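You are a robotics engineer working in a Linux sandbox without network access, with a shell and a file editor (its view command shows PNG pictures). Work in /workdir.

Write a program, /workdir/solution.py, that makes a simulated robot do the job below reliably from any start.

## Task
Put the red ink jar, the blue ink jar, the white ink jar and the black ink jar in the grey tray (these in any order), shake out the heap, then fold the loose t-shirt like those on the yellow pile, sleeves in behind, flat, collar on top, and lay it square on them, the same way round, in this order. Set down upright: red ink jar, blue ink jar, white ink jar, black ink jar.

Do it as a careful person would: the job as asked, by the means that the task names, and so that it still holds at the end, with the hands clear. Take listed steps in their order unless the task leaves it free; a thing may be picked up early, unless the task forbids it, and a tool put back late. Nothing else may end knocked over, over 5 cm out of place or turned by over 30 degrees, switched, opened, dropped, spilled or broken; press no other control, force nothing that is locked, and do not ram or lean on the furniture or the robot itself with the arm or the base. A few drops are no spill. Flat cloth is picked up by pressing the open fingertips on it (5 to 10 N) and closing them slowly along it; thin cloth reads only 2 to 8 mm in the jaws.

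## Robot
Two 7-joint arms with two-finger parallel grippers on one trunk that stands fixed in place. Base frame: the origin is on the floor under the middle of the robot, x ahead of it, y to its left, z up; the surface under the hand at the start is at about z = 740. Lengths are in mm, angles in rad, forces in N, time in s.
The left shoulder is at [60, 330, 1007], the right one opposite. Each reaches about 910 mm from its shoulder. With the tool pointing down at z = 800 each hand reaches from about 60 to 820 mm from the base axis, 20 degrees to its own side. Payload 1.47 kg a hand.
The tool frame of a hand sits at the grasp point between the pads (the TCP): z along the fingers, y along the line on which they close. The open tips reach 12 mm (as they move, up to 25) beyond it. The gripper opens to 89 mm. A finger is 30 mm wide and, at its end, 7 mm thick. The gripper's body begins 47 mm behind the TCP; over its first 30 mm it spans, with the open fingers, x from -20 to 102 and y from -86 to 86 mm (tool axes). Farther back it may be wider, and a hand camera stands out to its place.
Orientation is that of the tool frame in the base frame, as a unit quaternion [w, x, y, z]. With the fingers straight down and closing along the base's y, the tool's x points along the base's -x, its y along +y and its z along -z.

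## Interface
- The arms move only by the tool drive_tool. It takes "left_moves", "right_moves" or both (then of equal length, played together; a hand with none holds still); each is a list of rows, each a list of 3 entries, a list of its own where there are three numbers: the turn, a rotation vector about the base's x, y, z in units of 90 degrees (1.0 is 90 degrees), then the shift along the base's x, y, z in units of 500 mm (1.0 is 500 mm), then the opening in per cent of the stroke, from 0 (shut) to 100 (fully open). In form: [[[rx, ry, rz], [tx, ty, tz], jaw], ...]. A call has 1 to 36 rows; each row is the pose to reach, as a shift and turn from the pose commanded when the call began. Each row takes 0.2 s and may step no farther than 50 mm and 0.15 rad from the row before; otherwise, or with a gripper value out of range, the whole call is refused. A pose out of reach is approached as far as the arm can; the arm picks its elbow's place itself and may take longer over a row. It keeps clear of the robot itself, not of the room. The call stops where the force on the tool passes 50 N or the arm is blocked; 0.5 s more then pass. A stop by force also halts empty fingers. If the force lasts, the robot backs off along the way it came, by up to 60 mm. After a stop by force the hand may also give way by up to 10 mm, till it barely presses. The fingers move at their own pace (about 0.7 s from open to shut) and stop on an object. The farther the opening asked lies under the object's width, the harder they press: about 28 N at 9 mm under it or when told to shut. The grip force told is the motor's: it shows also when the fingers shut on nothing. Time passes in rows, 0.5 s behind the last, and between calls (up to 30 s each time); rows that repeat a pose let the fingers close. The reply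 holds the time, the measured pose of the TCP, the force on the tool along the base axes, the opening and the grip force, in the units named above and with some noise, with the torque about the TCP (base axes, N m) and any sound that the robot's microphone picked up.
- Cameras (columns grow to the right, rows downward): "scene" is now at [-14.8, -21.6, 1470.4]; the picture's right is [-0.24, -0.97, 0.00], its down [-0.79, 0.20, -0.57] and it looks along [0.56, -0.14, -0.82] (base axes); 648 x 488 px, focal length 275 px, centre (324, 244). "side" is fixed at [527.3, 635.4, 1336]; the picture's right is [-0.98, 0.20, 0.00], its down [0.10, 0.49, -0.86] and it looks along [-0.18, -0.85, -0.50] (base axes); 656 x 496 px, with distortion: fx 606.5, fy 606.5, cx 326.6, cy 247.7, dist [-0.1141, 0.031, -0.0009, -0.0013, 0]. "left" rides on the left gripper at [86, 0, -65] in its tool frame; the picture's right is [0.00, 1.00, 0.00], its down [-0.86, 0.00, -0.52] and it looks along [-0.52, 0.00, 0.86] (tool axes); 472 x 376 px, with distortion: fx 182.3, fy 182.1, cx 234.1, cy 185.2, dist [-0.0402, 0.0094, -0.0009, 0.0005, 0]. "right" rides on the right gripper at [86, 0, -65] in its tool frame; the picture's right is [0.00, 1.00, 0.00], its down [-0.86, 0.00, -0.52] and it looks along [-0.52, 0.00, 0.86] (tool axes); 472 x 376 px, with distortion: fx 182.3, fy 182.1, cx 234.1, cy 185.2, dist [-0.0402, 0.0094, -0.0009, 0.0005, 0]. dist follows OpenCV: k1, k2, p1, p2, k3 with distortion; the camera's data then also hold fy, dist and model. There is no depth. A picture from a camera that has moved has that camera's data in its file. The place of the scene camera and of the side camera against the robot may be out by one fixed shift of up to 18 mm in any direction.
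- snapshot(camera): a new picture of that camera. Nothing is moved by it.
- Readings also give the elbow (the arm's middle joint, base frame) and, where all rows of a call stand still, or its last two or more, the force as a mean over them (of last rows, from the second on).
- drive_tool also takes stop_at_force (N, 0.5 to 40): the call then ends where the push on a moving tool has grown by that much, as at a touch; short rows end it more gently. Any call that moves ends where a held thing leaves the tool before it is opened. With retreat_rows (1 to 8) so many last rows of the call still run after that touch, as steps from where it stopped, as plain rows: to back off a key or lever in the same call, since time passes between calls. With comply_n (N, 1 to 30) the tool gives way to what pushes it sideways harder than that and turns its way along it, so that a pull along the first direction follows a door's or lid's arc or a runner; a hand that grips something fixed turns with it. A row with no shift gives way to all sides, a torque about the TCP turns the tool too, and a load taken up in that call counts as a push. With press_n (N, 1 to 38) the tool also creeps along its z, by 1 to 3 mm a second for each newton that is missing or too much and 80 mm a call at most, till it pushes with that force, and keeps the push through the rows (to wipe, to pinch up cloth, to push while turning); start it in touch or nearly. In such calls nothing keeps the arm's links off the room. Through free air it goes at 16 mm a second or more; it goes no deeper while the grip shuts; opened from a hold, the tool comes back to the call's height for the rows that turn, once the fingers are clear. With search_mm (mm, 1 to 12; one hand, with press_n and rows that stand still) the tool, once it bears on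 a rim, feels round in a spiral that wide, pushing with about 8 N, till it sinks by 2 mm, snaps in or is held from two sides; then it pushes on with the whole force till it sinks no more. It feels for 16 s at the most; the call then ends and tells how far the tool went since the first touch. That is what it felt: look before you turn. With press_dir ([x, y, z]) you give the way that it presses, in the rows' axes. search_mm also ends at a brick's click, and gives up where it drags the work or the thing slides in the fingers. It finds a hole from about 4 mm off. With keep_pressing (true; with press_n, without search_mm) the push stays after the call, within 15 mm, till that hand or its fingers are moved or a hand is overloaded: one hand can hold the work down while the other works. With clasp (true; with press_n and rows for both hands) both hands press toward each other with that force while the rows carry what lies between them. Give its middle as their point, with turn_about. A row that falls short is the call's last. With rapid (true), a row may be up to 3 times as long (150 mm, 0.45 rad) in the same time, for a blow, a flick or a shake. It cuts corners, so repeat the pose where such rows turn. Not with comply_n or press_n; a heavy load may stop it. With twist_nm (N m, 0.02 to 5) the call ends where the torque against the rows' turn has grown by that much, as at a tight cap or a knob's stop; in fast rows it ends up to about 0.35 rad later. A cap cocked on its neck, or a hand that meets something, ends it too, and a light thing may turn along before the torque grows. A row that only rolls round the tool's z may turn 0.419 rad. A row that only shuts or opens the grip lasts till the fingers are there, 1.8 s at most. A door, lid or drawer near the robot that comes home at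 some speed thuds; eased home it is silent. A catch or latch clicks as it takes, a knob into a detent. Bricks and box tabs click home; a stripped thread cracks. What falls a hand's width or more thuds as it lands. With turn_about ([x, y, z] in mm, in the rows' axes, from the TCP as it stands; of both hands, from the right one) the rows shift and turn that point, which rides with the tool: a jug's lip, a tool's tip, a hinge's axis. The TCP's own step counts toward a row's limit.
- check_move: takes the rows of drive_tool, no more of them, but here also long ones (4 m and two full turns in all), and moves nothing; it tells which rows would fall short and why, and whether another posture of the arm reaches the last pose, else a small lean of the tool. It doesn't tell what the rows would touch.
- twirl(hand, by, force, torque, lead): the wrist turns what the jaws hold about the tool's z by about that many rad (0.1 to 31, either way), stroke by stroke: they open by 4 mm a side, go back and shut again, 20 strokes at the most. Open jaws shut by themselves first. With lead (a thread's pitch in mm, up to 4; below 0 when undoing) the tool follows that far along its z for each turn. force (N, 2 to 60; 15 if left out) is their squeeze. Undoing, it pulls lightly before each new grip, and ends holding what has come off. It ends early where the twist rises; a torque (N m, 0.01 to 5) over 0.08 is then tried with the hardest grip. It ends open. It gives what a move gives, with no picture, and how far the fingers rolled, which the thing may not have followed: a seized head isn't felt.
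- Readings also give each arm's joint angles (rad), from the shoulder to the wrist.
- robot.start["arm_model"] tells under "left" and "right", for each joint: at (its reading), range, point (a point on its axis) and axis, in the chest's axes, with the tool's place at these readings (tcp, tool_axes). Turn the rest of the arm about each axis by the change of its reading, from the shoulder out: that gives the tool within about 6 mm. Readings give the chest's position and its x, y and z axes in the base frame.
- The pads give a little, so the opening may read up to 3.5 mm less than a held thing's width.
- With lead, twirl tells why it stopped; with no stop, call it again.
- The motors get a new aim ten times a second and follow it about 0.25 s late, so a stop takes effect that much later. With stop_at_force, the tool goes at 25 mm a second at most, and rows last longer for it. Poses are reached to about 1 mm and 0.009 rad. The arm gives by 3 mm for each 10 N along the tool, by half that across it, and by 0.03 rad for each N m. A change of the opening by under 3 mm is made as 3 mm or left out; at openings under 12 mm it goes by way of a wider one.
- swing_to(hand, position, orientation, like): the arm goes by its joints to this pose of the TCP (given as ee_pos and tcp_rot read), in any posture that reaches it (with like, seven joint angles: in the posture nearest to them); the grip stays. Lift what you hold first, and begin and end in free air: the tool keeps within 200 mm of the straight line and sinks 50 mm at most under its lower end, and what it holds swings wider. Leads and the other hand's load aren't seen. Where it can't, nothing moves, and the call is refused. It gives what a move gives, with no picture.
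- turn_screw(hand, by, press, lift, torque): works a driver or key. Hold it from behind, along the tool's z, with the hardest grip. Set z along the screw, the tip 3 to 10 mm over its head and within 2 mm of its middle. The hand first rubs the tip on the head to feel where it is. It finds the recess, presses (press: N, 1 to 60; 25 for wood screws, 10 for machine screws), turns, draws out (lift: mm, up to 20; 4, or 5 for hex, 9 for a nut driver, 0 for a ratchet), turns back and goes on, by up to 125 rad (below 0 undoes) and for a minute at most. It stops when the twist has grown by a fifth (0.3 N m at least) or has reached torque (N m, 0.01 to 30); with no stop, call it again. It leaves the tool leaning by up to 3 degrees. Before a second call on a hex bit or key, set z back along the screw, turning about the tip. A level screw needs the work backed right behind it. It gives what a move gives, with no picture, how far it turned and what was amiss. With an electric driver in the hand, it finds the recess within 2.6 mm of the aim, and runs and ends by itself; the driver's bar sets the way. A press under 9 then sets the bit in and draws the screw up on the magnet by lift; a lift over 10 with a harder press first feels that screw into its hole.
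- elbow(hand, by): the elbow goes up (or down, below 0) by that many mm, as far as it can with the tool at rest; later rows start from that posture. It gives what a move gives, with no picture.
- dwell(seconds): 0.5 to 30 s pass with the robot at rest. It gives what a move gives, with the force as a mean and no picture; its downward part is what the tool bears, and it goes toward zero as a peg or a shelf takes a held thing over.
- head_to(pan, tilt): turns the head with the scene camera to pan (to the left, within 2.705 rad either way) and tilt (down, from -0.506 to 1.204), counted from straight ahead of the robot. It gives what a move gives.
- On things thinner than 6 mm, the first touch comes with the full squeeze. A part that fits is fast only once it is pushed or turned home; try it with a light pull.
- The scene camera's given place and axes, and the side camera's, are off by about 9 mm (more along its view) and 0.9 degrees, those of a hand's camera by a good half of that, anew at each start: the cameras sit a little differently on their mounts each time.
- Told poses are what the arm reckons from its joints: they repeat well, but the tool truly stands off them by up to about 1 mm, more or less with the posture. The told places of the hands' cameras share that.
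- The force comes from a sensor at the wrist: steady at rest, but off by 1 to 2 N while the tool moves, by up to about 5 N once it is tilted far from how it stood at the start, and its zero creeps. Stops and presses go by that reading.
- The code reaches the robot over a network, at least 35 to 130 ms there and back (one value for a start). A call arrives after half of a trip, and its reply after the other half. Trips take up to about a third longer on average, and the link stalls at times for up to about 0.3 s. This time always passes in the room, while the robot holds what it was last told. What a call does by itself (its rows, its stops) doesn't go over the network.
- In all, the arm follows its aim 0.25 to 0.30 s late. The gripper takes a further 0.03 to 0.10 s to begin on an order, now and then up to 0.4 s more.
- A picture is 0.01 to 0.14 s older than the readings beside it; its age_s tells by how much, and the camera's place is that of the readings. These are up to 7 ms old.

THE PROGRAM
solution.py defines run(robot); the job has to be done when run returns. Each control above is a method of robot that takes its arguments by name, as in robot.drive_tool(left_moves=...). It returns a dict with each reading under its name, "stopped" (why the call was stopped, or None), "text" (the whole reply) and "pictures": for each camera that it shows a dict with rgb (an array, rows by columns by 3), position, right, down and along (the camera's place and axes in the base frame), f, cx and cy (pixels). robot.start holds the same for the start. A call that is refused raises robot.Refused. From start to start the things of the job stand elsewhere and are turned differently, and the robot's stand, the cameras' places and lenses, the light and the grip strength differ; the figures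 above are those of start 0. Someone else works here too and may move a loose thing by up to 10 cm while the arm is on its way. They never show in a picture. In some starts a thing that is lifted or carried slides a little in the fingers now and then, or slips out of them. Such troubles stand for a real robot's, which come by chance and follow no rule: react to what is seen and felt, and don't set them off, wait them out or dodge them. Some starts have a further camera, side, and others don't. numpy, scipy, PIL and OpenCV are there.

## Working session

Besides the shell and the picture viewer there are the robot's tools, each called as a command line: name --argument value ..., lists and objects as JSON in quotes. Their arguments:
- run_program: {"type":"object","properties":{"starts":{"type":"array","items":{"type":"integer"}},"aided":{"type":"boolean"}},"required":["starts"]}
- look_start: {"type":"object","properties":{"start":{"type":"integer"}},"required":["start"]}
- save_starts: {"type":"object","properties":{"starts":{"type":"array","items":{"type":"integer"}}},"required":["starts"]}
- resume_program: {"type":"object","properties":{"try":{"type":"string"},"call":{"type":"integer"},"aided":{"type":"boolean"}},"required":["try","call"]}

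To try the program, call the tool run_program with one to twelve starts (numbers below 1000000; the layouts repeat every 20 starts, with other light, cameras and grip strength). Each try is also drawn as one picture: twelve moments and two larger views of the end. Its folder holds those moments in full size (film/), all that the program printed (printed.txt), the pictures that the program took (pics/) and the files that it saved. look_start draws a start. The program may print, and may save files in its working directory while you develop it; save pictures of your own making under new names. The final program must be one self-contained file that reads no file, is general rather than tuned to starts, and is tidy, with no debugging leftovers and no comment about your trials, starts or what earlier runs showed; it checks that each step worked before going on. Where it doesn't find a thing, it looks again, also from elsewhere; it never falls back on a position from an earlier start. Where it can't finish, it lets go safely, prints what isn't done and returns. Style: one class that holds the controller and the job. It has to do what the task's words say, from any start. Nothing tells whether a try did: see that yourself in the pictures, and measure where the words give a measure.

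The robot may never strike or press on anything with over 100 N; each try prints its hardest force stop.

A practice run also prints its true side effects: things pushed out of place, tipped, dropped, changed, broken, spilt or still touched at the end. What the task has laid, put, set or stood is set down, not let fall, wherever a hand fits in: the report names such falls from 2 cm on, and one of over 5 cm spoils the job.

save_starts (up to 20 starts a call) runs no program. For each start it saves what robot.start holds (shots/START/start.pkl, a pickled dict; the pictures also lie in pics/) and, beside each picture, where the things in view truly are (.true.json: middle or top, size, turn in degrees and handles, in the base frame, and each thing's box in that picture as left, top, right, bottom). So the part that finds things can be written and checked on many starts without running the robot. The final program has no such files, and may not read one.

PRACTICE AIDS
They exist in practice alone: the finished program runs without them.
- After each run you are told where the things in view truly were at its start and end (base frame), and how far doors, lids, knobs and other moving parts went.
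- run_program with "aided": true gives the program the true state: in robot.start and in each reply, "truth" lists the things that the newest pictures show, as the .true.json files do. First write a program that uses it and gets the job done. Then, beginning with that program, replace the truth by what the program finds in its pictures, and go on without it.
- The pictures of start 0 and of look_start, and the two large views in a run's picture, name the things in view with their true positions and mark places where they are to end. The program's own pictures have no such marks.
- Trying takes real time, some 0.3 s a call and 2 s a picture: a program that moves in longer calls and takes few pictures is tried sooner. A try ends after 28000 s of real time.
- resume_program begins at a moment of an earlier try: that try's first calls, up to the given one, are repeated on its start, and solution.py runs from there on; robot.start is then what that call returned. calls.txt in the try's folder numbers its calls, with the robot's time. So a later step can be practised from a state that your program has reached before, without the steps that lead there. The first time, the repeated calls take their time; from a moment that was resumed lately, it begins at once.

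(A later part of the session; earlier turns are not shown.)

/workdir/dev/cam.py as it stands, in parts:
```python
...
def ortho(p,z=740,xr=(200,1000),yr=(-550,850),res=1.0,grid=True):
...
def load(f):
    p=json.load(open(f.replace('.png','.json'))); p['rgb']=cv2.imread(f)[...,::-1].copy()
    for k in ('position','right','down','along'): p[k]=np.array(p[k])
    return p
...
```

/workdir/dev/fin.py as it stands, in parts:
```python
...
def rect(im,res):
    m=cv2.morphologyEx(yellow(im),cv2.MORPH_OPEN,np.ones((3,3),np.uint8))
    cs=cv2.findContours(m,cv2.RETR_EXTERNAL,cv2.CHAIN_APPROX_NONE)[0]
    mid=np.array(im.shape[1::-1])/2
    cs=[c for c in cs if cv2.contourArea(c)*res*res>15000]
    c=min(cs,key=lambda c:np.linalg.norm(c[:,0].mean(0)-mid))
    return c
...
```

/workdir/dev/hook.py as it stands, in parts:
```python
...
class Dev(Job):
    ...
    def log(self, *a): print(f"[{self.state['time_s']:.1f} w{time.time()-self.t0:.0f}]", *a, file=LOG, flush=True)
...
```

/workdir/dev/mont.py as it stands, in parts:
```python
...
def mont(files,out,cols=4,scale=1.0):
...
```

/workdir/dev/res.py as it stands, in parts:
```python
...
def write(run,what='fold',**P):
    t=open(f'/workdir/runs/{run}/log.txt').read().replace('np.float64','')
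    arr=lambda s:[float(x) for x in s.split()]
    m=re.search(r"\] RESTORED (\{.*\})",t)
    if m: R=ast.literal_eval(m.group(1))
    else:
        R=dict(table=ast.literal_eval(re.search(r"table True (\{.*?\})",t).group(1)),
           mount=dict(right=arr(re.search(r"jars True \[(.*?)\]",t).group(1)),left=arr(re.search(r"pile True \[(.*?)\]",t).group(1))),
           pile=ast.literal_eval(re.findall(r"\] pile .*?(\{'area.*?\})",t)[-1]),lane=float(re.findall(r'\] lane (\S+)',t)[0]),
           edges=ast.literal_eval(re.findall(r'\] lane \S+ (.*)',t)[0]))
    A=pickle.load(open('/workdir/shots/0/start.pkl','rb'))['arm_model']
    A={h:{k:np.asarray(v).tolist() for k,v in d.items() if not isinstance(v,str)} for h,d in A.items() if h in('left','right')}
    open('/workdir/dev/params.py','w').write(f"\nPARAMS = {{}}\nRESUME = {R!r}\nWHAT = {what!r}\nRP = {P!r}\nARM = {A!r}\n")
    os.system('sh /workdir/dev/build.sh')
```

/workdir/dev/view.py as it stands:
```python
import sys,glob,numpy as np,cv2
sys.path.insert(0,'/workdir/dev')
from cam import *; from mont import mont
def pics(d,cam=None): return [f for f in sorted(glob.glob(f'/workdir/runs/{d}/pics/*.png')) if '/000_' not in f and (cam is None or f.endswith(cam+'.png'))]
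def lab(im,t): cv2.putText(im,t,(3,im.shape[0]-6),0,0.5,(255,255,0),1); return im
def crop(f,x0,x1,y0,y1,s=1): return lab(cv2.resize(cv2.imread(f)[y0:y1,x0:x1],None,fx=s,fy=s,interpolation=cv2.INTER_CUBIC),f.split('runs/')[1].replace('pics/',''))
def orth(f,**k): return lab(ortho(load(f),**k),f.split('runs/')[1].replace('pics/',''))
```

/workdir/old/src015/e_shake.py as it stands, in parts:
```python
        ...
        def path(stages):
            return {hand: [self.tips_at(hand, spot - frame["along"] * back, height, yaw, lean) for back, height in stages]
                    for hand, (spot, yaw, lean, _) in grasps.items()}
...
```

```bash
cd /workdir; for s in 84 92; do echo == $s; grep -n -B6 "pinch<take_edge SHORT" runs/022_start$s/log.txt | cut -c1-560; done | head -80
```

```text
== 84
371-[754.6 w8632]     lay_down<spread_by_ends ok | L [389, 245, 775, 180, 0, 0] F[0.6, 0.2, 0.1] o2.9 g28.2 E[109, 317, 1300] | R [390, -85, 775, 180, 0, 0] F[0.4, -0.2, -0.1] o4.0 g27.8 E[154, -284, 1286]  
372-[756.0 w8645]     let_go<lay_down ok | L [390, 260, 840, 180, 0, 0] F[0.7, 0.3, 0.1] o29.5 g0.0 E[46, 336, 1304] | R [390, -100, 840, 180, 0, 0] F[-0.1, -0.4, 0.0] o29.9 g0.1 E[97, -301, 1301]  
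373-[758.9 w8652]     swing ok r [470, -250, 1000, 180, 0, 0] 0.7 2.1 [54, -325, 1305] [0.1, -0.2, 0.1, 2.2, 0.0, 1.2, 0.2] 
374-[760.9 w8655]     swing ok l [478, 80, 1189, 180, 11, 0] 0.4 2.0 [94, 305, 1302] [0.4, -0.0, 0.2, 1.5, -0.1, 1.5, 0.6] 
375-[763.1 w8659]   hem None {'area': 71776.1, 'centre': [499.1, 81.8]} {'centre': [493.0, 95.0, 751.0], 'corners': [[387.0, -105.0, 747.0], [592.0, -77.0, 787.0], [629.0, 219.0, 743.0], [392.0, 267.0, 746.0]], 'top_z': 791.0, 'own_corners': [[483.0, -85.0, 746.0], [566.0, -84.0, 768.0], [617.0, 220.0, 749.0], [592.0, 126.0, 741.0]], 'lies_open': 0.5, 'neck': [390.0, 259.0, 744.0]}
376-[763.1 w8659]   ACT ends0
377:[764.9 w8667]     pinch<take_edge SHORT | L [423, 272, 796, 204, -2, 0] F[1.2, 0.5, -0.2] o44.6 g0.1 E[116, 321, 1299] J[0.2, 0.0, -0.1, 2.6, 0.0, 0.6, 0.6] want [424, 273, 780, 205, 0, 0] | R [584, -78, 797, 204, -1, -1] F[0.4, -0.8, 2.8] o45.7 g0.8 E[258, -263, 1219] J[0.3, 0.6, 0.2, 1.7, -0.2, 0.9, 0.1] want [584, -75, 781, 205, 0, 0] stopped in row 4 (right hand): the force on the tool passed its limit at 50 N (the readings are from after the 
378-[766.4 w8681]     let_go<pinch ok | L [423, 272, 862, 204, -2, 0] F[0.8, 0.3, -0.1] o29.9 g0.0 E[66, 331, 1305] | R [582, -77, 863, 204, -1, -1] F[0.4, -0.4, 0.3] o30.2 g0.0 E[236, -271, 1239]  
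379-[769.7 w8688]     swing ok r [470, -250, 1000, 180, 0, 0] 1.2 2.3 [55, -325, 1305] [0.1, -0.2, 0.1, 2.1, 0.0, 1.2, 0.2] 
380-[771.6 w8691]     swing ok l [478, 80, 1189, 180, 11, 0] 0.9 1.9 [93, 305, 1302] [0.4, -0.0, 0.2, 1.5, -0.1, 1.5, 0.6] 
381-[773.8 w8695]   hem None {'area': 71784.0, 'centre': [499.1, 81.8]} {'centre': [493.0, 95.0, 751.0], 'corners': [[387.0, -105.0, 747.0], [598.0, -81.0, 781.0], [629.0, 219.0, 743.0], [391.0, 268.0, 746.0]], 'top_z': 787.0, 'own_corners': [[483.0, -85.0, 746.0], [569.0, -83.0, 766.0], [617.0, 220.0, 748.0], [592.0, 126.0, 741.0]], 'lies_open': 0.5, 'neck': [390.0, 259.0, 744.0]}
382-[773.8 w8695]   ACT ends0
383:[775.4 w8700]     pinch<take_edge SHORT | L [402, 257, 781, 209, 0, 0] F[1.2, 0.4, -0.1] o45.4 g0.0 E[111, 319, 1300] J[0.2, 0.0, 0.0, 2.7, -0.0, 0.5, 0.7] want [402, 257, 780, 209, 0, 0] | R [596, -77, 793, 209, 1, 0] F[2.9, -4.7, 13.6] o47.2 g5.3 E[262, -262, 1215] J[0.3, 0.6, 0.2, 1.7, -0.2, 0.8, 0.1] want [589, -76, 781, 209, 0, 0]  time_s: 775.4 left_ee_pos: [401.9, 257.4, 780.7] left_tcp_rot: [-0.001, 0.968, 0.253, -0.001] left_ft_force: [1.2, 0.4, -0.1] left_ft_torque: [-0.07, 0.16, 0.01] left_opening: 45.4 left_grip_force: 0.
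--
391-[790.2 w8756]     pinch<draw_out ok | L [438, 86, 772, 180, 0, 0] F[0.7, -1.4, 8.1] o7.6 g10.7 E[183, 278, 1273]  
392-[797.3 w8843]     draw_out<shake_out ok | L [520, 250, 781, 180, 0, 0] F[0.5, -0.6, 4.2] o4.3 g27.8 E[198, 318, 1271]  
393-[798.7 w8859]     let_go<draw_out ok | L [520, 276, 842, 180, 0, 0] F[0.3, 0.5, -0.5] o50.4 g0.1 E[158, 325, 1288]  
394-[801.1 w8864]     swing ok l [478, 80, 1189, 180, 11, 0] 0.8 1.6 [92, 304, 1302] [0.2, -0.0, 0.4, 1.5, -0.1, 1.5, 0.6] 
395-[802.5 w8867]   hem None {'area': 34780.5, 'centre': [533.1, 172.0]} {'centre': [531.0, 183.0, 761.0], 'corners': [[420.0, 229.0, 752.0], [447.0, 95.0, 745.0], [611.0, 58.0, 749.0], [576.0, 274.0, 757.0]], 'top_z': 803.0, 'own_corners': [[508.0, 90.0, 760.0], [568.0, 64.0, 742.0], [585.0, 116.0, 745.0], [545.0, 113.0, 745.0]], 'lies_open': 0.25, 'neck': [471.0, 207.0, 750.0]}
396-[802.5 w8867]   ACT ends0
397:[804.1 w8872]     pinch<take_edge SHORT | L [436, 219, 781, 228, 0, 0] F[0.9, 0.2, 0.0] o45.4 g0.1 E[144, 314, 1292] J[0.0, 0.1, 0.2, 2.5, -0.1, 0.5, 1.2] want [436, 220, 780, 228, 0, 0] | R [600, 81, 792, 228, 1, 0] F[1.6, 0.5, 6.2] o45.7 g0.2 E[290, -196, 1140] J[0.5, 0.9, 0.3, 1.2, -0.3, 1.0, -0.1] want [597, 75, 781, 228, 0, 0]  time_s: 804.1 left_ee_pos: [436.1, 218.9, 781.3] left_tcp_rot: [-0.001, 0.913, 0.408, -0.002] left_ft_force: [0.9, 0.2, 0.0] left_ft_torque: [-0.03, 0.13, 0.02] left_opening: 45.4 left_grip_force: 0.1
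--
432-[878.8 w9669]     lay_down<spread_by_ends ok | L [391, 191, 776, 180, 0, 0] F[2.0, 0.5, 3.7] o6.8 g8.1 E[120, 306, 1298] | R [390, -31, 776, 180, 0, 0] F[0.8, -0.4, 1.7] o3.2 g25.8 E[167, -260, 1276]  
433-[880.3 w9685]     let_go<lay_down ok | L [390, 206, 839, 180, 0, 0] F[0.7, 0.4, -0.5] o29.9 g0.0 E[60, 325, 1305] | R [390, -46, 840, 180, 0, 0] F[0.2, -0.1, -0.3] o29.9 g0.1 E[122, -285, 1295]  
434-[882.5 w9690]     swing ok r [470, -250, 1000, 180, 0, 0] 1.9 1.4 [54, -327, 1305] [0.1, -0.2, 0.1, 2.1, 0.0, 1.2, 0.2] 
435-[884.6 w9693]     swing ok l [478, 80, 1189, 180, 11, 0] 1.3 2.1 [94, 304, 1302] [0.3, -0.0, 0.3, 1.5, -0.1, 1.5, 0.6] 
436-[886.0 w9696]   hem [[601.0, -85.0], [652.0, 191.0]] {'area': 76075.9, 'centre': [499.1, 67.8]} {'centre': [457.0, 71.0, 754.0], 'corners': [[368.0, -48.0, 753.0], [602.0, -81.0, 778.0], [655.0, 193.0, 752.0], [354.0, 203.0, 747.0]], 'top_z': 793.0, 'own_corners': [[646.0, 148.0, 743.0], [615.0, -65.0, 756.0], [398.0, 37.0, 765.0], [396.0, 223.0, 753.0]], 'lies_open': 0.51, 'neck': [402.0, 61.0, 745.0]}
437-[886.0 w9696]   ACT hem
438:[888.0 w9704]     pinch<take_edge SHORT | L [649, 178, 777, 259, 0, 0] F[0.7, 0.4, -0.9] o36.0 g0.0 E[279, 267, 1198] J[0.3, 0.7, -0.0, 1.6, 0.0, 0.8, 1.6] want [649, 177, 778, 260, 0, 0] | R [604, -66, 791, 260, 0, 0] F[-4.0, 1.6, 14.5] o38.2 g4.1 E[272, -261, 1204] J[0.3, 0.7, 0.2, 1.6, -0.2, 0.9, -0.8] want [604, -71, 778, 260, 0, 0]  time_s: 888.0 left_ee_pos: [649.2, 177.9, 777.3] left_tcp_rot: [-0.001, 0.769, 0.639, -0.001] left_ft_force: [0.7, 0.4, -0.9] left_ft_torque: [-0.08, 0.12, 0.02] left_opening: 36.0 left_grip_force: 0.
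== 92
210-[466.9 w4739]     lay_down<spread_by_ends ok | L [389, 228, 775, 180, 0, 0] F[-0.1, -0.1, 1.0] o4.0 g27.8 E[111, 314, 1300] | R [389, -65, 776, 180, 0, 0] F[0.0, 0.3, -0.7] o5.9 g3.1 E[166, -284, 1281]  
211-[468.6 w4775]     let_go<lay_down ok | L [389, 243, 840, 180, 0, 0] F[-0.1, -0.4, 0.2] o29.9 g0.1 E[48, 330, 1304] | R [390, -80, 841, 180, 0, 0] F[0.5, -0.2, -0.6] o29.9 g0.0 E[108, -297, 1299]  
212-[471.7 w4779]     swing ok r [470, -250, 1000, 180, 0, 0] 0.9 2.1 [54, -325, 1305] [0.1, -0.2, 0.1, 2.2, 0.0, 1.2, 0.2] 
213-[473.7 w4783]     swing ok l [478, 82, 1189, 180, 11, 0] 0.3 2.0 [93, 305, 1302] [0.3, -0.0, 0.3, 1.5, -0.1, 1.5, 0.6] 
214-[476.1 w4789]   hem None {'area': 105798.4, 'centre': [490.5, 71.1]} {'centre': [477.0, 77.0, 747.0], 'corners': [[335.0, 255.0, 747.0], [367.0, -97.0, 750.0], [562.0, -166.0, 753.0], [577.0, 250.0, 742.0]], 'top_z': 775.0, 'own_corners': [[559.0, -166.0, 742.0], [420.0, -74.0, 761.0], [375.0, 245.0, 749.0], [706.0, 88.0, 747.0]], 'lies_open': 0.73, 'neck': [523.0, 254.0, 743.0]}
215-[476.1 w4789]   ACT ends0
216:[478.1 w4802]     pinch<take_edge SHORT | L [341, 243, 789, 209, -2, 0] F[0.2, -0.2, 0.5] o45.1 g0.0 E[56, 328, 1305] J[0.2, -0.2, 0.1, 2.8, 0.0, 0.5, 0.8] want [345, 242, 780, 209, 0, 0] | R [557, -142, 792, 209, -1, -1] F[1.0, 1.3, -0.1] o44.4 g0.0 E[232, -285, 1246] J[0.2, 0.5, 0.2, 2.0, -0.1, 0.8, -0.1] want [557, -142, 781, 209, 0, 0] stopped in row 4 (right hand): the force on the tool passed its limit at 50 N (the readings are from after the 
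```

```bash
cd /workdir; ls runs/022_start84/pics | wc -l; head -3 runs/022_start84/calls.txt; grep -n "snapshot" runs/022_start84/calls.txt | awk '{print}' | sed -n '40,75p' | cut -c1-120; grep -n "snapshot" runs/022_start92/calls.txt | grep " 47[0-9]\." | cut -c1-120; ls runs/022_start84/pics | tail -50 | tr '\n' ' '; cat dev/cam.py
```

```text
210
1 1.2 s head_to
2 4.7 s swing_to
3 8.9 s swing_to
250:250 383.8 s snapshot
253:253 386.1 s snapshot
256:256 388.3 s snapshot
260:260 395.2 s snapshot
272:272 420.6 s snapshot
277:277 432.4 s snapshot
279:279 435.2 s snapshot
286:286 447.0 s snapshot
291:291 455.2 s snapshot
293:293 457.4 s snapshot
300:300 470.3 s snapshot
305:305 480.0 s snapshot
307:307 482.1 s snapshot
314:314 493.4 s snapshot
319:319 505.0 s snapshot
321:321 507.9 s snapshot
328:328 521.3 s snapshot
333:333 530.7 s snapshot
335:335 532.7 s snapshot
342:342 545.5 s snapshot
352:352 568.3 s snapshot
357:357 577.6 s snapshot
359:359 579.8 s snapshot
366:366 591.2 s snapshot
376:376 614.4 s snapshot
381:381 623.2 s snapshot
383:383 625.4 s snapshot
390:390 638.2 s snapshot
395:395 648.9 s snapshot
397:397 651.0 s snapshot
404:404 663.8 s snapshot
409:409 673.5 s snapshot
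411:411 676.4 s snapshot
418:418 689.4 s snapshot
423:423 699.4 s snapshot
425:425 701.5 s snapshot
286:286 476.2 s snapshot
479_scene.json 479_scene.png 481_scene.json 481_scene.png 488_left.json 488_left.png 493_scene.json 493_scene.png 495_scene.json 495_scene.png 502_left.json 502_left.png 509_left.json 509_left.png 516_left.json 516_left.png 527_left.json 527_left.png 534_left.json 534_left.png 539_scene.json 539_scene.png 541_scene.json 541_scene.png 548_left.json 548_left.png 558_left.json 558_left.png 563_scene.json 563_scene.png 565_scene.json 565_scene.png 572_left.json 572_left.png 579_left.json 579_left.png 584_scene.json 584_scene.png 586_scene.json 586_scene.png 593_left.json 593_left.png 603_left.json 603_left.png 606_left.json 606_left.png 609_left.json 609_left.png 613_right.json 613_right.png import numpy as np, cv2, pickle, json
def project(p,P):
    P=np.asarray(P,float); d=P-np.asarray(p['position'])
    z=d@np.asarray(p['along']); z=np.where(z>1,z,np.nan)
    x=d@np.asarray(p['right'])/z; y=d@np.asarray(p['down'])/z
    if 'dist' in p:
        k1,k2,p1,p2,k3=p['dist']; r2=x*x+y*y; k=1+k1*r2+k2*r2**2+k3*r2**3
        x,y=x*k+2*p1*x*y+p2*(r2+2*x*x), y*k+p1*(r2+2*y*y)+2*p2*x*y
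    return np.stack([p['f']*x+p['cx'],p.get('fy',p['f'])*y+p['cy']],-1)
def ortho(p,z=740,xr=(200,1000),yr=(-550,850),res=1.0,grid=True):
    xs=np.arange(xr[1],xr[0],-res); ys=np.arange(yr[1],yr[0],-res)
    X,Y=np.meshgrid(xs,ys,indexing='ij')
    uv=np.nan_to_num(project(p,np.stack([X,Y,np.full_like(X,z)],-1)),nan=-99).astype(np.float32)
    im=cv2.remap(np.ascontiguousarray(p['rgb'][...,::-1]),uv[...,0],uv[...,1],cv2.INTER_CUBIC)
    if grid:
        for x in range(int(np.ceil(xr[0]/100))*100,int(xr[1]),100):
            r=int((xr[1]-x)/res); cv2.line(im,(0,r),(12,r),(0,255,0),1); cv2.putText(im,str(x),(14,r+4),0,0.4,(0,255,0),1)
            for y in range(int(np.ceil(yr[0]/100))*100,int(yr[1]),100):
                c=int((yr[1]-y)/res); cv2.drawMarker(im,(c,r),(0,255,0),cv2.MARKER_CROSS,5,1)
        for y in range(int(np.ceil(yr[0]/100))*100,int(yr[1]),100):
            c=int((yr[1]-y)/res); cv2.putText(im,str(y),(c-12,12),0,0.4,(0,255,0),1)
    return im
def load(f):
    p=json.load(open(f.replace('.png','.json'))); p['rgb']=cv2.imread(f)[...,::-1].copy()
    for k in ('position','right','down','along'): p[k]=np.array(p[k])
    return p
def start(s): return pickle.load(open(f'/workdir/shots/{s}/start.pkl','rb'))
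def true(s,cam='scene'):
    t=json.load(open(f'/workdir/shots/{s}/pics/000_{cam}.true.json'))
    return {x['name']:x for x in (t if isinstance(t,list) else t['things'])}
```

```bash
cd /workdir; cat > /tmp/v.py <<'E'
import sys; sys.path.insert(0,'/workdir/dev')
from view import *
def at(run,t):
    best=None
    for l in open(f'/workdir/runs/{run}/calls.txt'):
        a=l.split()
        if 'snapshot' in l and float(a[1])<=t+0.5 and glob.glob(f'/workdir/runs/{run}/pics/{int(a[0]):03d}_left.png'): best=int(a[0])
    return f'/workdir/runs/{run}/pics/{best:03d}_left.png'
ims=[]
for run,t,g in [('022_start84',763.1,(584,-78)),('022_start84',802.5,(600,81)),('022_start84',886,(604,-66)),('022_start92',476.1,(557,-142)),('022_start81',764,(398,-165)),('022_start88',904,(0,0))]:
    im=orth(at(run,t),z=745,xr=(280,780),yr=(-330,330),res=1.3)
    cv2.circle(im,(int((330-g[1])/1.3),int((780-g[0])/1.3)),6,(255,0,255),2); ims.append(im)
mont(ims,'/tmp/a.png',3)
E
python /tmp/v.py; grep -n "pinch<take_edge SHORT" runs/022_start{88,91}/log.txt | cut -c1-480
```

```text
runs/022_start88/log.txt:435:[906.5 w9934]     pinch<take_edge SHORT | L [747, 209, 790, 170, 1, 0] F[0.0, 0.5, 4.2] o45.1 g0.3 E[333, 285, 1116] J[0.2, 1.0, 0.0, 1.0, -0.0, 1.1, 0.0] want [744, 209, 780, 170, 0, 0] | R [698, -92, 793, 170, 1, 0] F[0.3, -0.1, 5.4] o45.6 g0.9 E[312, -246, 1142] J[0.3, 0.9, 0.1, 1.2, -0.1, 1.0, 0.6] want [692, -95, 779, 170, 0, 0]  time_s: 906.5 left_ee_pos: [747.4, 209.0, 790.4] left_tcp_rot: [0.0, 0.996, -0.084, 0.008] left_ft_force: [0.0, 0.
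runs/022_start88/log.txt:441:[918.2 w9962]     pinch<take_edge SHORT | L [751, 209, 790, 171, 1, 0] F[1.2, 0.3, 4.0] o45.6 g0.1 E[335, 282, 1109] J[0.2, 1.0, -0.0, 1.0, 0.0, 1.1, 0.0] want [747, 209, 780, 171, 0, 0] | R [706, -97, 793, 171, 1, 0] F[0.9, 0.1, 5.5] o45.1 g0.0 E[318, -252, 1134] J[0.3, 1.0, 0.1, 1.1, -0.1, 1.1, 0.6] want [699, -100, 779, 171, 0, 0]  time_s: 918.2 left_ee_pos: [751.1, 209.1, 789.6] left_tcp_rot: [0.001, 0.997, -0.078, 0.007] left_ft_force: [1.2, 
runs/022_start91/log.txt:314:[617.6 w7272]     pinch<take_edge SHORT | L [402, 250, 781, 237, 0, 0] F[0.3, -0.2, -0.4] o44.5 g0.1 E[113, 318, 1300] J[0.2, 0.0, 0.0, 2.7, 0.0, 0.5, 1.2] want [401, 250, 780, 237, 0, 0] | R [731, 36, 797, 237, 10, 15] F[1.9, 1.0, 6.9] o44.5 g0.3 E[324, -225, 1096] J[0.3, 1.1, 0.3, 1.0, -0.1, 0.8, -0.5] want [727, 33, 783, 237, 9, 14]  time_s: 617.6 left_ee_pos: [401.8, 250.2, 780.6] left_tcp_rot: [0.0, 0.877, 0.481, -0.002] left_ft_force: [0.3, 
runs/022_start91/log.txt:320:[628.1 w7307]     pinch<take_edge SHORT | L [397, 251, 780, 237, 0, 0] F[0.3, -0.1, -0.6] o44.8 g0.1 E[109, 318, 1300] J[0.2, -0.0, 0.1, 2.7, 0.0, 0.5, 1.2] want [398, 250, 780, 237, 0, 0] | R [729, 34, 796, 237, 10, 15] F[1.0, 1.4, 6.5] o44.5 g0.7 E[324, -224, 1096] J[0.3, 1.1, 0.2, 1.0, -0.1, 0.8, -0.5] want [725, 31, 783, 237, 9, 14]  time_s: 628.1 left_ee_pos: [397.2, 250.6, 780.4] left_tcp_rot: [-0.001, 0.878, 0.479, -0.002] left_ft_force: [0
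```

View /tmp/a.png

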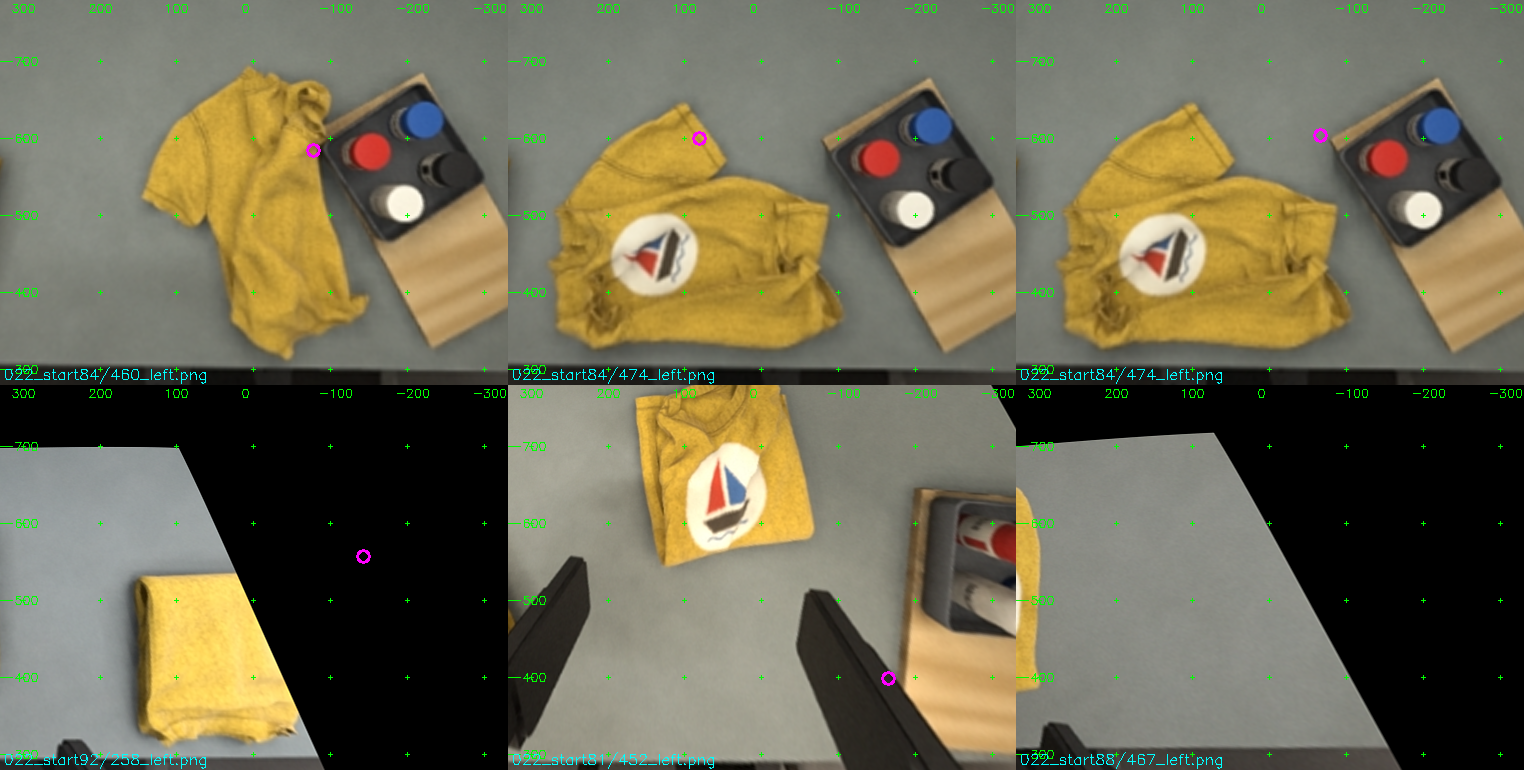

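```bash
cd /workdir; cat runs/022_start84/pics/460_left.json | head -30; grep -n "^46[0-9] " runs/022_start84/calls.txt; wc -l runs/022_start84/calls.txt; ls runs/022_start92/pics | tr '\n' ' ' | sed 's/[0-9]*_[a-z]*.json//g'; grep snapshot runs/022_start92/calls.txt | tr '\n' ';'
```

```text
{"position": [550.3, 80.2, 1268.9], "right": [-0.0013, -1.0, -0.0025], "down": [-0.9389, 0.0003, 0.3441], "along": [-0.3441, 0.0028, -0.9389], "f": 182.3, "cx": 234.1, "cy": 185.2, "fy": 182.1, "dist": [-0.0402, 0.0094, -0.0009, 0.0005, 0], "model": "radial", "age_s": 0.075}460:460 763.1 s snapshot
461:461 764.9 s drive_tool
462:462 766.4 s drive_tool
463:463 767.4 s drive_tool
464:464 769.7 s swing_to
465:465 771.6 s swing_to
466:466 773.8 s drive_tool
467:467 773.8 s snapshot
468:468 775.4 s drive_tool
469:469 776.9 s drive_tool
573 runs/022_start84/calls.txt
 000_left.png  000_right.png  000_scene.png  000_side.png  006_left.png  027_right.png  030_right.png  034_right.png  037_right.png  041_right.png  044_right.png  048_right.png  051_right.png  072_right.png  075_right.png  096_right.png  099_right.png  118_right.png  122_right.png  140_right.png  145_left.png  155_left.png  158_left.png  162_left.png  165_left.png  168_left.png  172_left.png  175_left.png  181_scene.png  183_scene.png  190_left.png  202_left.png  219_left.png  235_left.png  246_left.png  249_left.png  252_left.png  255_left.png  258_left.png  271_left.png  275_left.png  278_left.png  281_left.png  285_right.png  298_left.png  304_scene.png  306_scene.png  313_left.png  319_scene.png  321_scene.png  328_left.png  335_left.png  341_scene.png  343_scene.png  350_left.png  355_scene.png  357_scene.png  364_left.png  369_scene.png  371_scene.png  378_left.png  389_left.png  394_scene.png  396_scene.png  403_left.png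  408_scene.png  410_scene.png  417_left.png  428_left.png  443_left.png  459_left.png  468_left.png  472_left.png  475_left.png  478_left.png  481_left.png  493_left.png  497_left.png  500_left.png  503_left.png  507_right.png 5 10.5 s snapshot;21 39.2 s snapshot;24 43.8 s snapshot;27 47.0 s snapshot;30 50.1 s snapshot;33 53.6 s snapshot;36 56.5 s snapshot;39 60.3 s snapshot;42 63.9 s snapshot;58 89.3 s snapshot;61 93.3 s snapshot;77 119.7 s snapshot;80 123.5 s snapshot;96 150.2 s snapshot;99 153.7 s snapshot;115 177.7 s snapshot;119 182.4 s snapshot;128 195.8 s snapshot;131 199.0 s snapshot;134 202.3 s snapshot;137 206.1 s snapshot;140 208.8 s snapshot;143 212.5 s snapshot;146 217.2 s snapshot;151 231.8 s snapshot;153 234.0 s snapshot;160 245.6 s snapshot;170 268.2 s snapshot;185 296.3 s snapshot;200 321.7 s snapshot;209 341.7 s snapshot;212 344.6 s snapshot;215 347.0 s snapshot;218 349.6 s snapshot;221 352.3 s snapshot;233 380.1 s snapshot;236 382.7 s snapshot;239 385.1 s snapshot;242 387.5 s snapshot;246 394.7 s snapshot;258 419.4 s snapshot;263 432.2 s snapshot;265 435.2 s snapshot;272 448.2 s snapshot;277 460.5 s snapshot;279 462.8 s snapshot;286 476.2 s snapshot;293 487.2 s snapshot;298 496.0 s snapshot;300 498.2 s snapshot;307 512.1 s snapshot;312 522.2 s snapshot;314 524.4 s snapshot;321 536.8 s snapshot;326 545.3 s snapshot;328 547.6 s snapshot;335 560.2 s snapshot;345 581.7 s snapshot;350 591.5 s snapshot;352 593.7 s snapshot;359 611.1 s snapshot;364 621.7 s snapshot;366 623.9 s snapshot;373 635.5 s snapshot;383 657.8 s snapshot;398 682.4 s snapshot;413 709.3 s snapshot;422 729.4 s snapshot;425 732.5 s snapshot;428 734.9 s snapshot;431 737.3 s snapshot;434 741.8 s snapshot;446 769.1 s snapshot;449 771.7 s snapshot;452 774.2 s snapshot;455 777.4 s snapshot;459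 785.3 s snapshot;
```

```bash
cd /workdir; cat >> dev/view.py <<'E'
def at(run,t):
    T=[float(l.split()[1]) for l in open(f'/workdir/runs/{run}/calls.txt') if 'snapshot' in l]
    P=pics(run); assert len(P)==len(T),(len(P),len(T))
    return [p for p,u in zip(P,T) if u<=t+0.5 and p.endswith('left.png')][-1]
E
cat > /tmp/v.py <<'E'
import sys; sys.path.insert(0,'/workdir/dev')
from view import *
ims=[]
for run,t,g in [('022_start84',802.5,(600,81)),('022_start84',886,(604,-66)),('022_start92',476.1,(557,-142)),('022_start81',764,(398,-165)),('022_start88',905,(698,-92)),('022_start91',616,(731,36))]:
    im=orth(at(run,t),z=745,xr=(280,800),yr=(-330,330),res=1.3)
    cv2.circle(im,(int((330-g[1])/1.3),int((800-g[0])/1.3)),6,(255,0,255),2); ims.append(im)
mont(ims,'/tmp/a.png',3)
E
python /tmp/v.py
```

```text
(no output)
```

View /tmp/a.png

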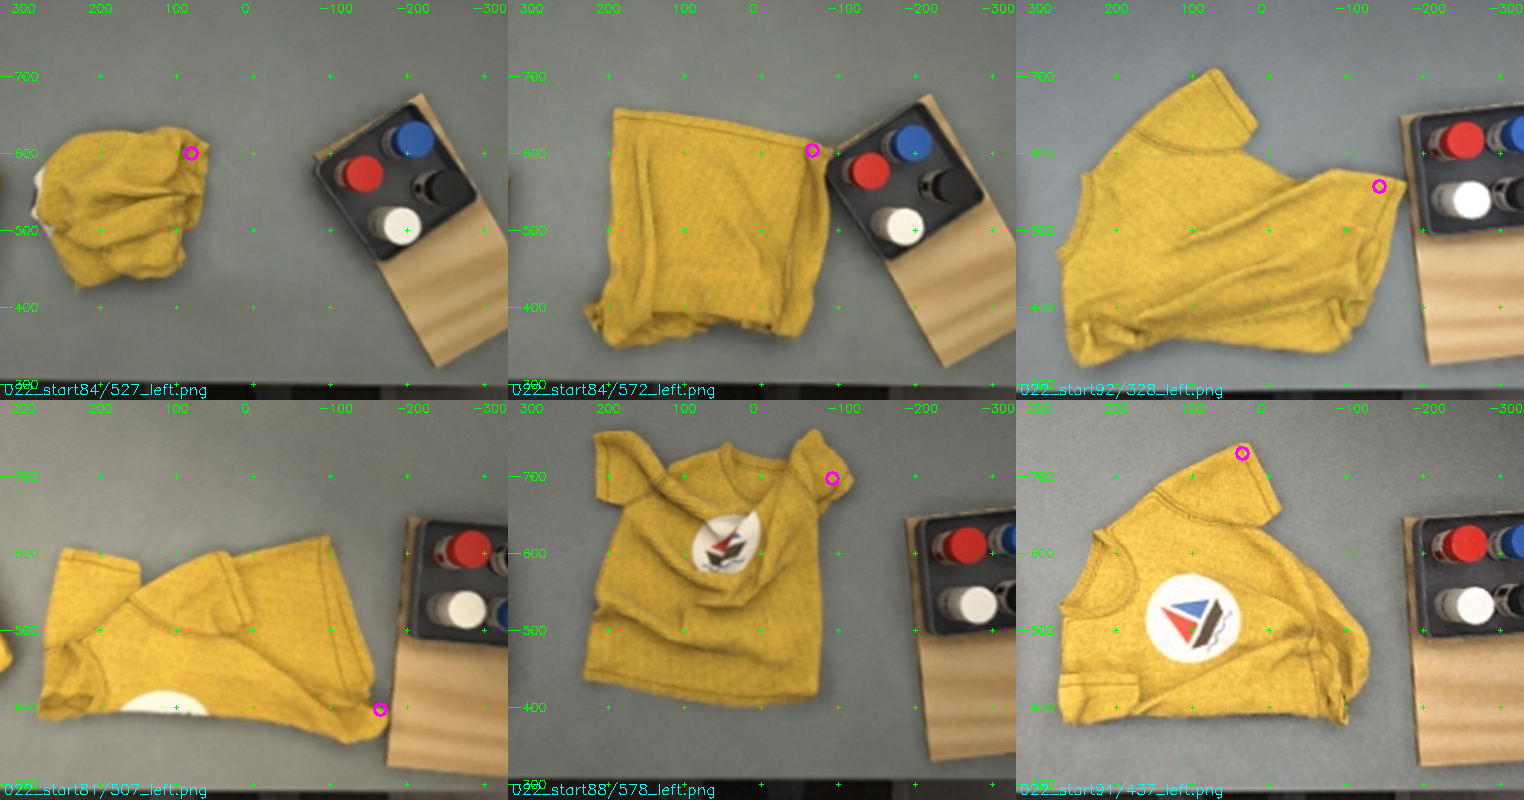

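```bash
cd /workdir; cat > /tmp/v.py <<'E'
import sys,re; sys.path.insert(0,'/workdir/dev')
from view import *
ims=[]
for s,k,v in [(80,1,'C'),(82,0,'C'),(89,0,'C'),(90,1,'C'),(91,1,'C'),(92,0,'C'),(80,0,'A'),(82,1,'A'),(84,0,'A'),(86,1,'A'),(88,0,'A'),(95,1,'A')]:
    run=f'022_start{s}'; T=open(f'runs/{run}/log.txt').read()
    t=[float(x) for x in re.findall(r'\[(\S+) w\d+\] laid',T)][k if k==0 else -1]
    f=at(run,t-0.4); p=load(f); c=p['position'][:2]-[25,0]
    L=pics(run,'left'); b=L[L.index(f)-1]
    kk=dict(xr=(c[0]-160,c[0]+160),yr=(c[1]-150,c[1]+150),res=0.8,grid=False)
    from fin import rect
    im=ortho(p,z=797,**kk); cb=rect(ortho(load(b),z=772,**kk),0.8)
    cv2.polylines(im,[np.int32(cv2.boxPoints(cv2.minAreaRect(cb)))],True,(255,0,0),1)
    ims.append(lab(im,f'{s} {v}'))
mont(ims,'/tmp/a.png',4)
E
python /tmp/v.py; sed -n 435p runs/022_start88/log.txt | cut -c380-; grep -n "let_go<fold_hem_over SHORT" runs/022_start*/log.txt | cut -c1-620
```

```text
790.4] left_tcp_rot: [0.0, 0.996, -0.084, 0.008] left_ft_force: [0.0, 0.5, 4.2] left_ft_torque: [-0.07, -0.09, 0.03] left_opening: 45.1 left_grip_force: 0.3 l
runs/022_start84/log.txt:165:[336.8 w3212]     let_go<fold_hem_over SHORT | L [355, 142, 788, 292, 25, 0] F[0.6, -0.5, -0.2] o35.3 g0.1 E[29, 244, 1290] J[-0.6, -0.3, 1.3, 2.9, -0.4, -0.1, 3.1] want [334, 141, 857, 292, 25, 0] | R [347, 13, 794, 68, 25, 0] F[0.1, -0.3, -0.3] o34.9 g0.0 E[11, -183, 1261] J[2.2, 0.5, -1.2, 2.5, 0.1, 0.2, 3.0] want [337, 13, 858, 68, 25, 0]  time_s: 336.8 left_ee_pos: [355.1, 141.8, 788.2] left_tcp_rot: [0.18, 0.543, 0.811, 0.12] left_ft_force: [0.6, -0.5, -0.2] left_ft_torque: [0.08, 0.06, 0.04] left_opening: 35.3 left_grip_force: 0.1 le
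runs/022_start85/log.txt:283:[601.7 w6251]     let_go<fold_hem_over SHORT | L [354, 139, 790, 293, 25, 0] F[0.7, -0.5, -0.3] o35.2 g0.1 E[26, 246, 1290] J[-0.6, -0.3, 1.3, 2.9, -0.4, -0.0, 3.1] want [334, 138, 858, 293, 25, 0] | R [341, 10, 794, 69, 25, 0] F[0.0, 0.5, 0.4] o34.9 g0.0 E[7, -186, 1262] J[2.2, 0.5, -1.2, 2.6, 0.1, 0.2, 3.0] want [331, 10, 858, 69, 25, 0]  time_s: 601.7 left_ee_pos: [353.7, 139.1, 790.2] left_tcp_rot: [0.178, 0.542, 0.812, 0.121] left_ft_force: [0.7, -0.5, -0.3] left_ft_torque: [0.08, 0.09, 0.03] left_opening: 35.2 left_grip_force: 0.1 
runs/022_start86/log.txt:165:[338.9 w3157]     let_go<fold_hem_over SHORT | L [351, 136, 790, 294, 25, 1] F[-0.3, -0.2, 0.2] o35.2 g0.0 E[20, 244, 1289] J[-0.6, -0.3, 1.3, 2.9, -0.3, -0.0, 3.0] want [332, 136, 858, 294, 25, 1] | R [344, 8, 794, 70, 25, 1] F[-0.3, 0.6, 0.0] o35.2 g0.1 E[14, -189, 1265] J[2.2, 0.4, -1.2, 2.6, 0.1, 0.2, 3.0] want [334, 8, 858, 70, 25, 1]  time_s: 338.9 left_ee_pos: [351.0, 136.5, 790.3] left_tcp_rot: [0.177, 0.529, 0.821, 0.123] left_ft_force: [-0.3, -0.2, 0.2] left_ft_torque: [0.07, 0.01, 0.03] left_opening: 35.2 left_grip_force: 0.0 
runs/022_start86/log.txt:366:[745.8 w8313]     let_go<fold_hem_over SHORT | L [349, 136, 789, 294, 25, 1] F[-0.1, 0.0, 0.2] o34.8 g0.1 E[18, 242, 1288] J[-0.6, -0.3, 1.3, 2.9, -0.3, -0.0, 3.0] want [328, 135, 858, 294, 25, 1] | R [349, 6, 794, 70, 25, 1] F[-0.1, 0.7, 0.5] o35.2 g0.1 E[26, -194, 1270] J[2.2, 0.4, -1.2, 2.6, -0.1, 0.2, 3.1] want [339, 6, 858, 70, 25, 1]  time_s: 745.8 left_ee_pos: [348.9, 135.8, 788.9] left_tcp_rot: [0.178, 0.531, 0.819, 0.125] left_ft_force: [-0.1, 0.0, 0.2] left_ft_torque: [0.04, 0.0, 0.0] left_opening: 34.8 left_grip_force: 0.1 lef
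runs/022_start88/log.txt:518:[1081.1 w11063]     let_go<fold_hem_over SHORT | L [342, 130, 792, 294, 25, 1] F[-0.2, 0.2, -1.0] o35.3 g0.1 E[11, 248, 1289] J[-0.5, -0.3, 1.3, 2.9, -0.3, 0.0, 3.1] want [329, 129, 858, 294, 25, 1] | R [349, 0, 792, 70, 25, 1] F[-0.4, -0.1, -0.7] o34.9 g0.1 E[27, -195, 1270] J[2.2, 0.4, -1.2, 2.6, -0.1, 0.2, 3.1] want [340, 0, 857, 70, 25, 1]  time_s: 1081.1 left_ee_pos: [342.3, 129.7, 792.0] left_tcp_rot: [0.176, 0.534, 0.817, 0.124] left_ft_force: [-0.2, 0.2, -1.0] left_ft_torque: [-0.05, -0.1, -0.03] left_opening: 35.3 left_grip_force: 0
runs/022_start92/log.txt:152:[331.0 w2475]     let_go<fold_hem_over SHORT | L [354, 140, 786, 294, 25, 1] F[-0.3, -1.6, -0.3] o34.3 g0.1 E[26, 239, 1288] J[-0.7, -0.3, 1.4, 2.9, -0.3, -0.1, 3.1] want [326, 139, 858, 294, 25, 1] | R [341, 12, 794, 70, 25, 1] F[0.3, -1.0, -0.4] o34.8 g0.0 E[10, -188, 1264] J[2.2, 0.4, -1.2, 2.6, 0.1, 0.2, 3.0] want [332, 11, 858, 70, 25, 1]  time_s: 331.0 left_ee_pos: [353.7, 140.2, 786.2] left_tcp_rot: [0.179, 0.534, 0.817, 0.124] left_ft_force: [-0.3, -1.6, -0.3] left_ft_torque: [0.24, -0.03, 0.09] left_opening: 34.3 left_grip_force: 0.Traceback (most recent call last):
  File "/tmp/v.py", line 11, in <module>
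    im=ortho(p,z=797,**kk); cb=rect(ortho(load(b),z=772,**kk),0.8)
                               ~~~~^^^^^^^^^^^^^^^^^^^^^^^^^^^^^^^
  File "/workdir/dev/fin.py", line 12, in rect
    c=min(cs,key=lambda c:np.linalg.norm(c[:,0].mean(0)-mid))
ValueError: min() iterable argument is empty
```

```bash
cd /workdir; python - <<'E'
s=open('/tmp/v.py').read()
s=s.replace("f=at(run,t-0.4)","f=at(run,t)").replace("im=ortho(p,z=797,**kk); cb=rect(ortho(load(b),z=772,**kk),0.8)\n    cv2.polylines(im,[np.int32(cv2.boxPoints(cv2.minAreaRect(cb)))],True,(255,0,0),1)","im=ortho(p,z=797,**kk)\n    try: cb=rect(ortho(load(b),z=772,**kk),0.8); cv2.polylines(im,[np.int32(cv2.boxPoints(cv2.minAreaRect(cb)))],True,(255,0,0),1)\n    except Exception: print(s,f,b)")
open('/tmp/v.py','w').write(s)
E
python /tmp/v.py
```

```text
(no output)
```

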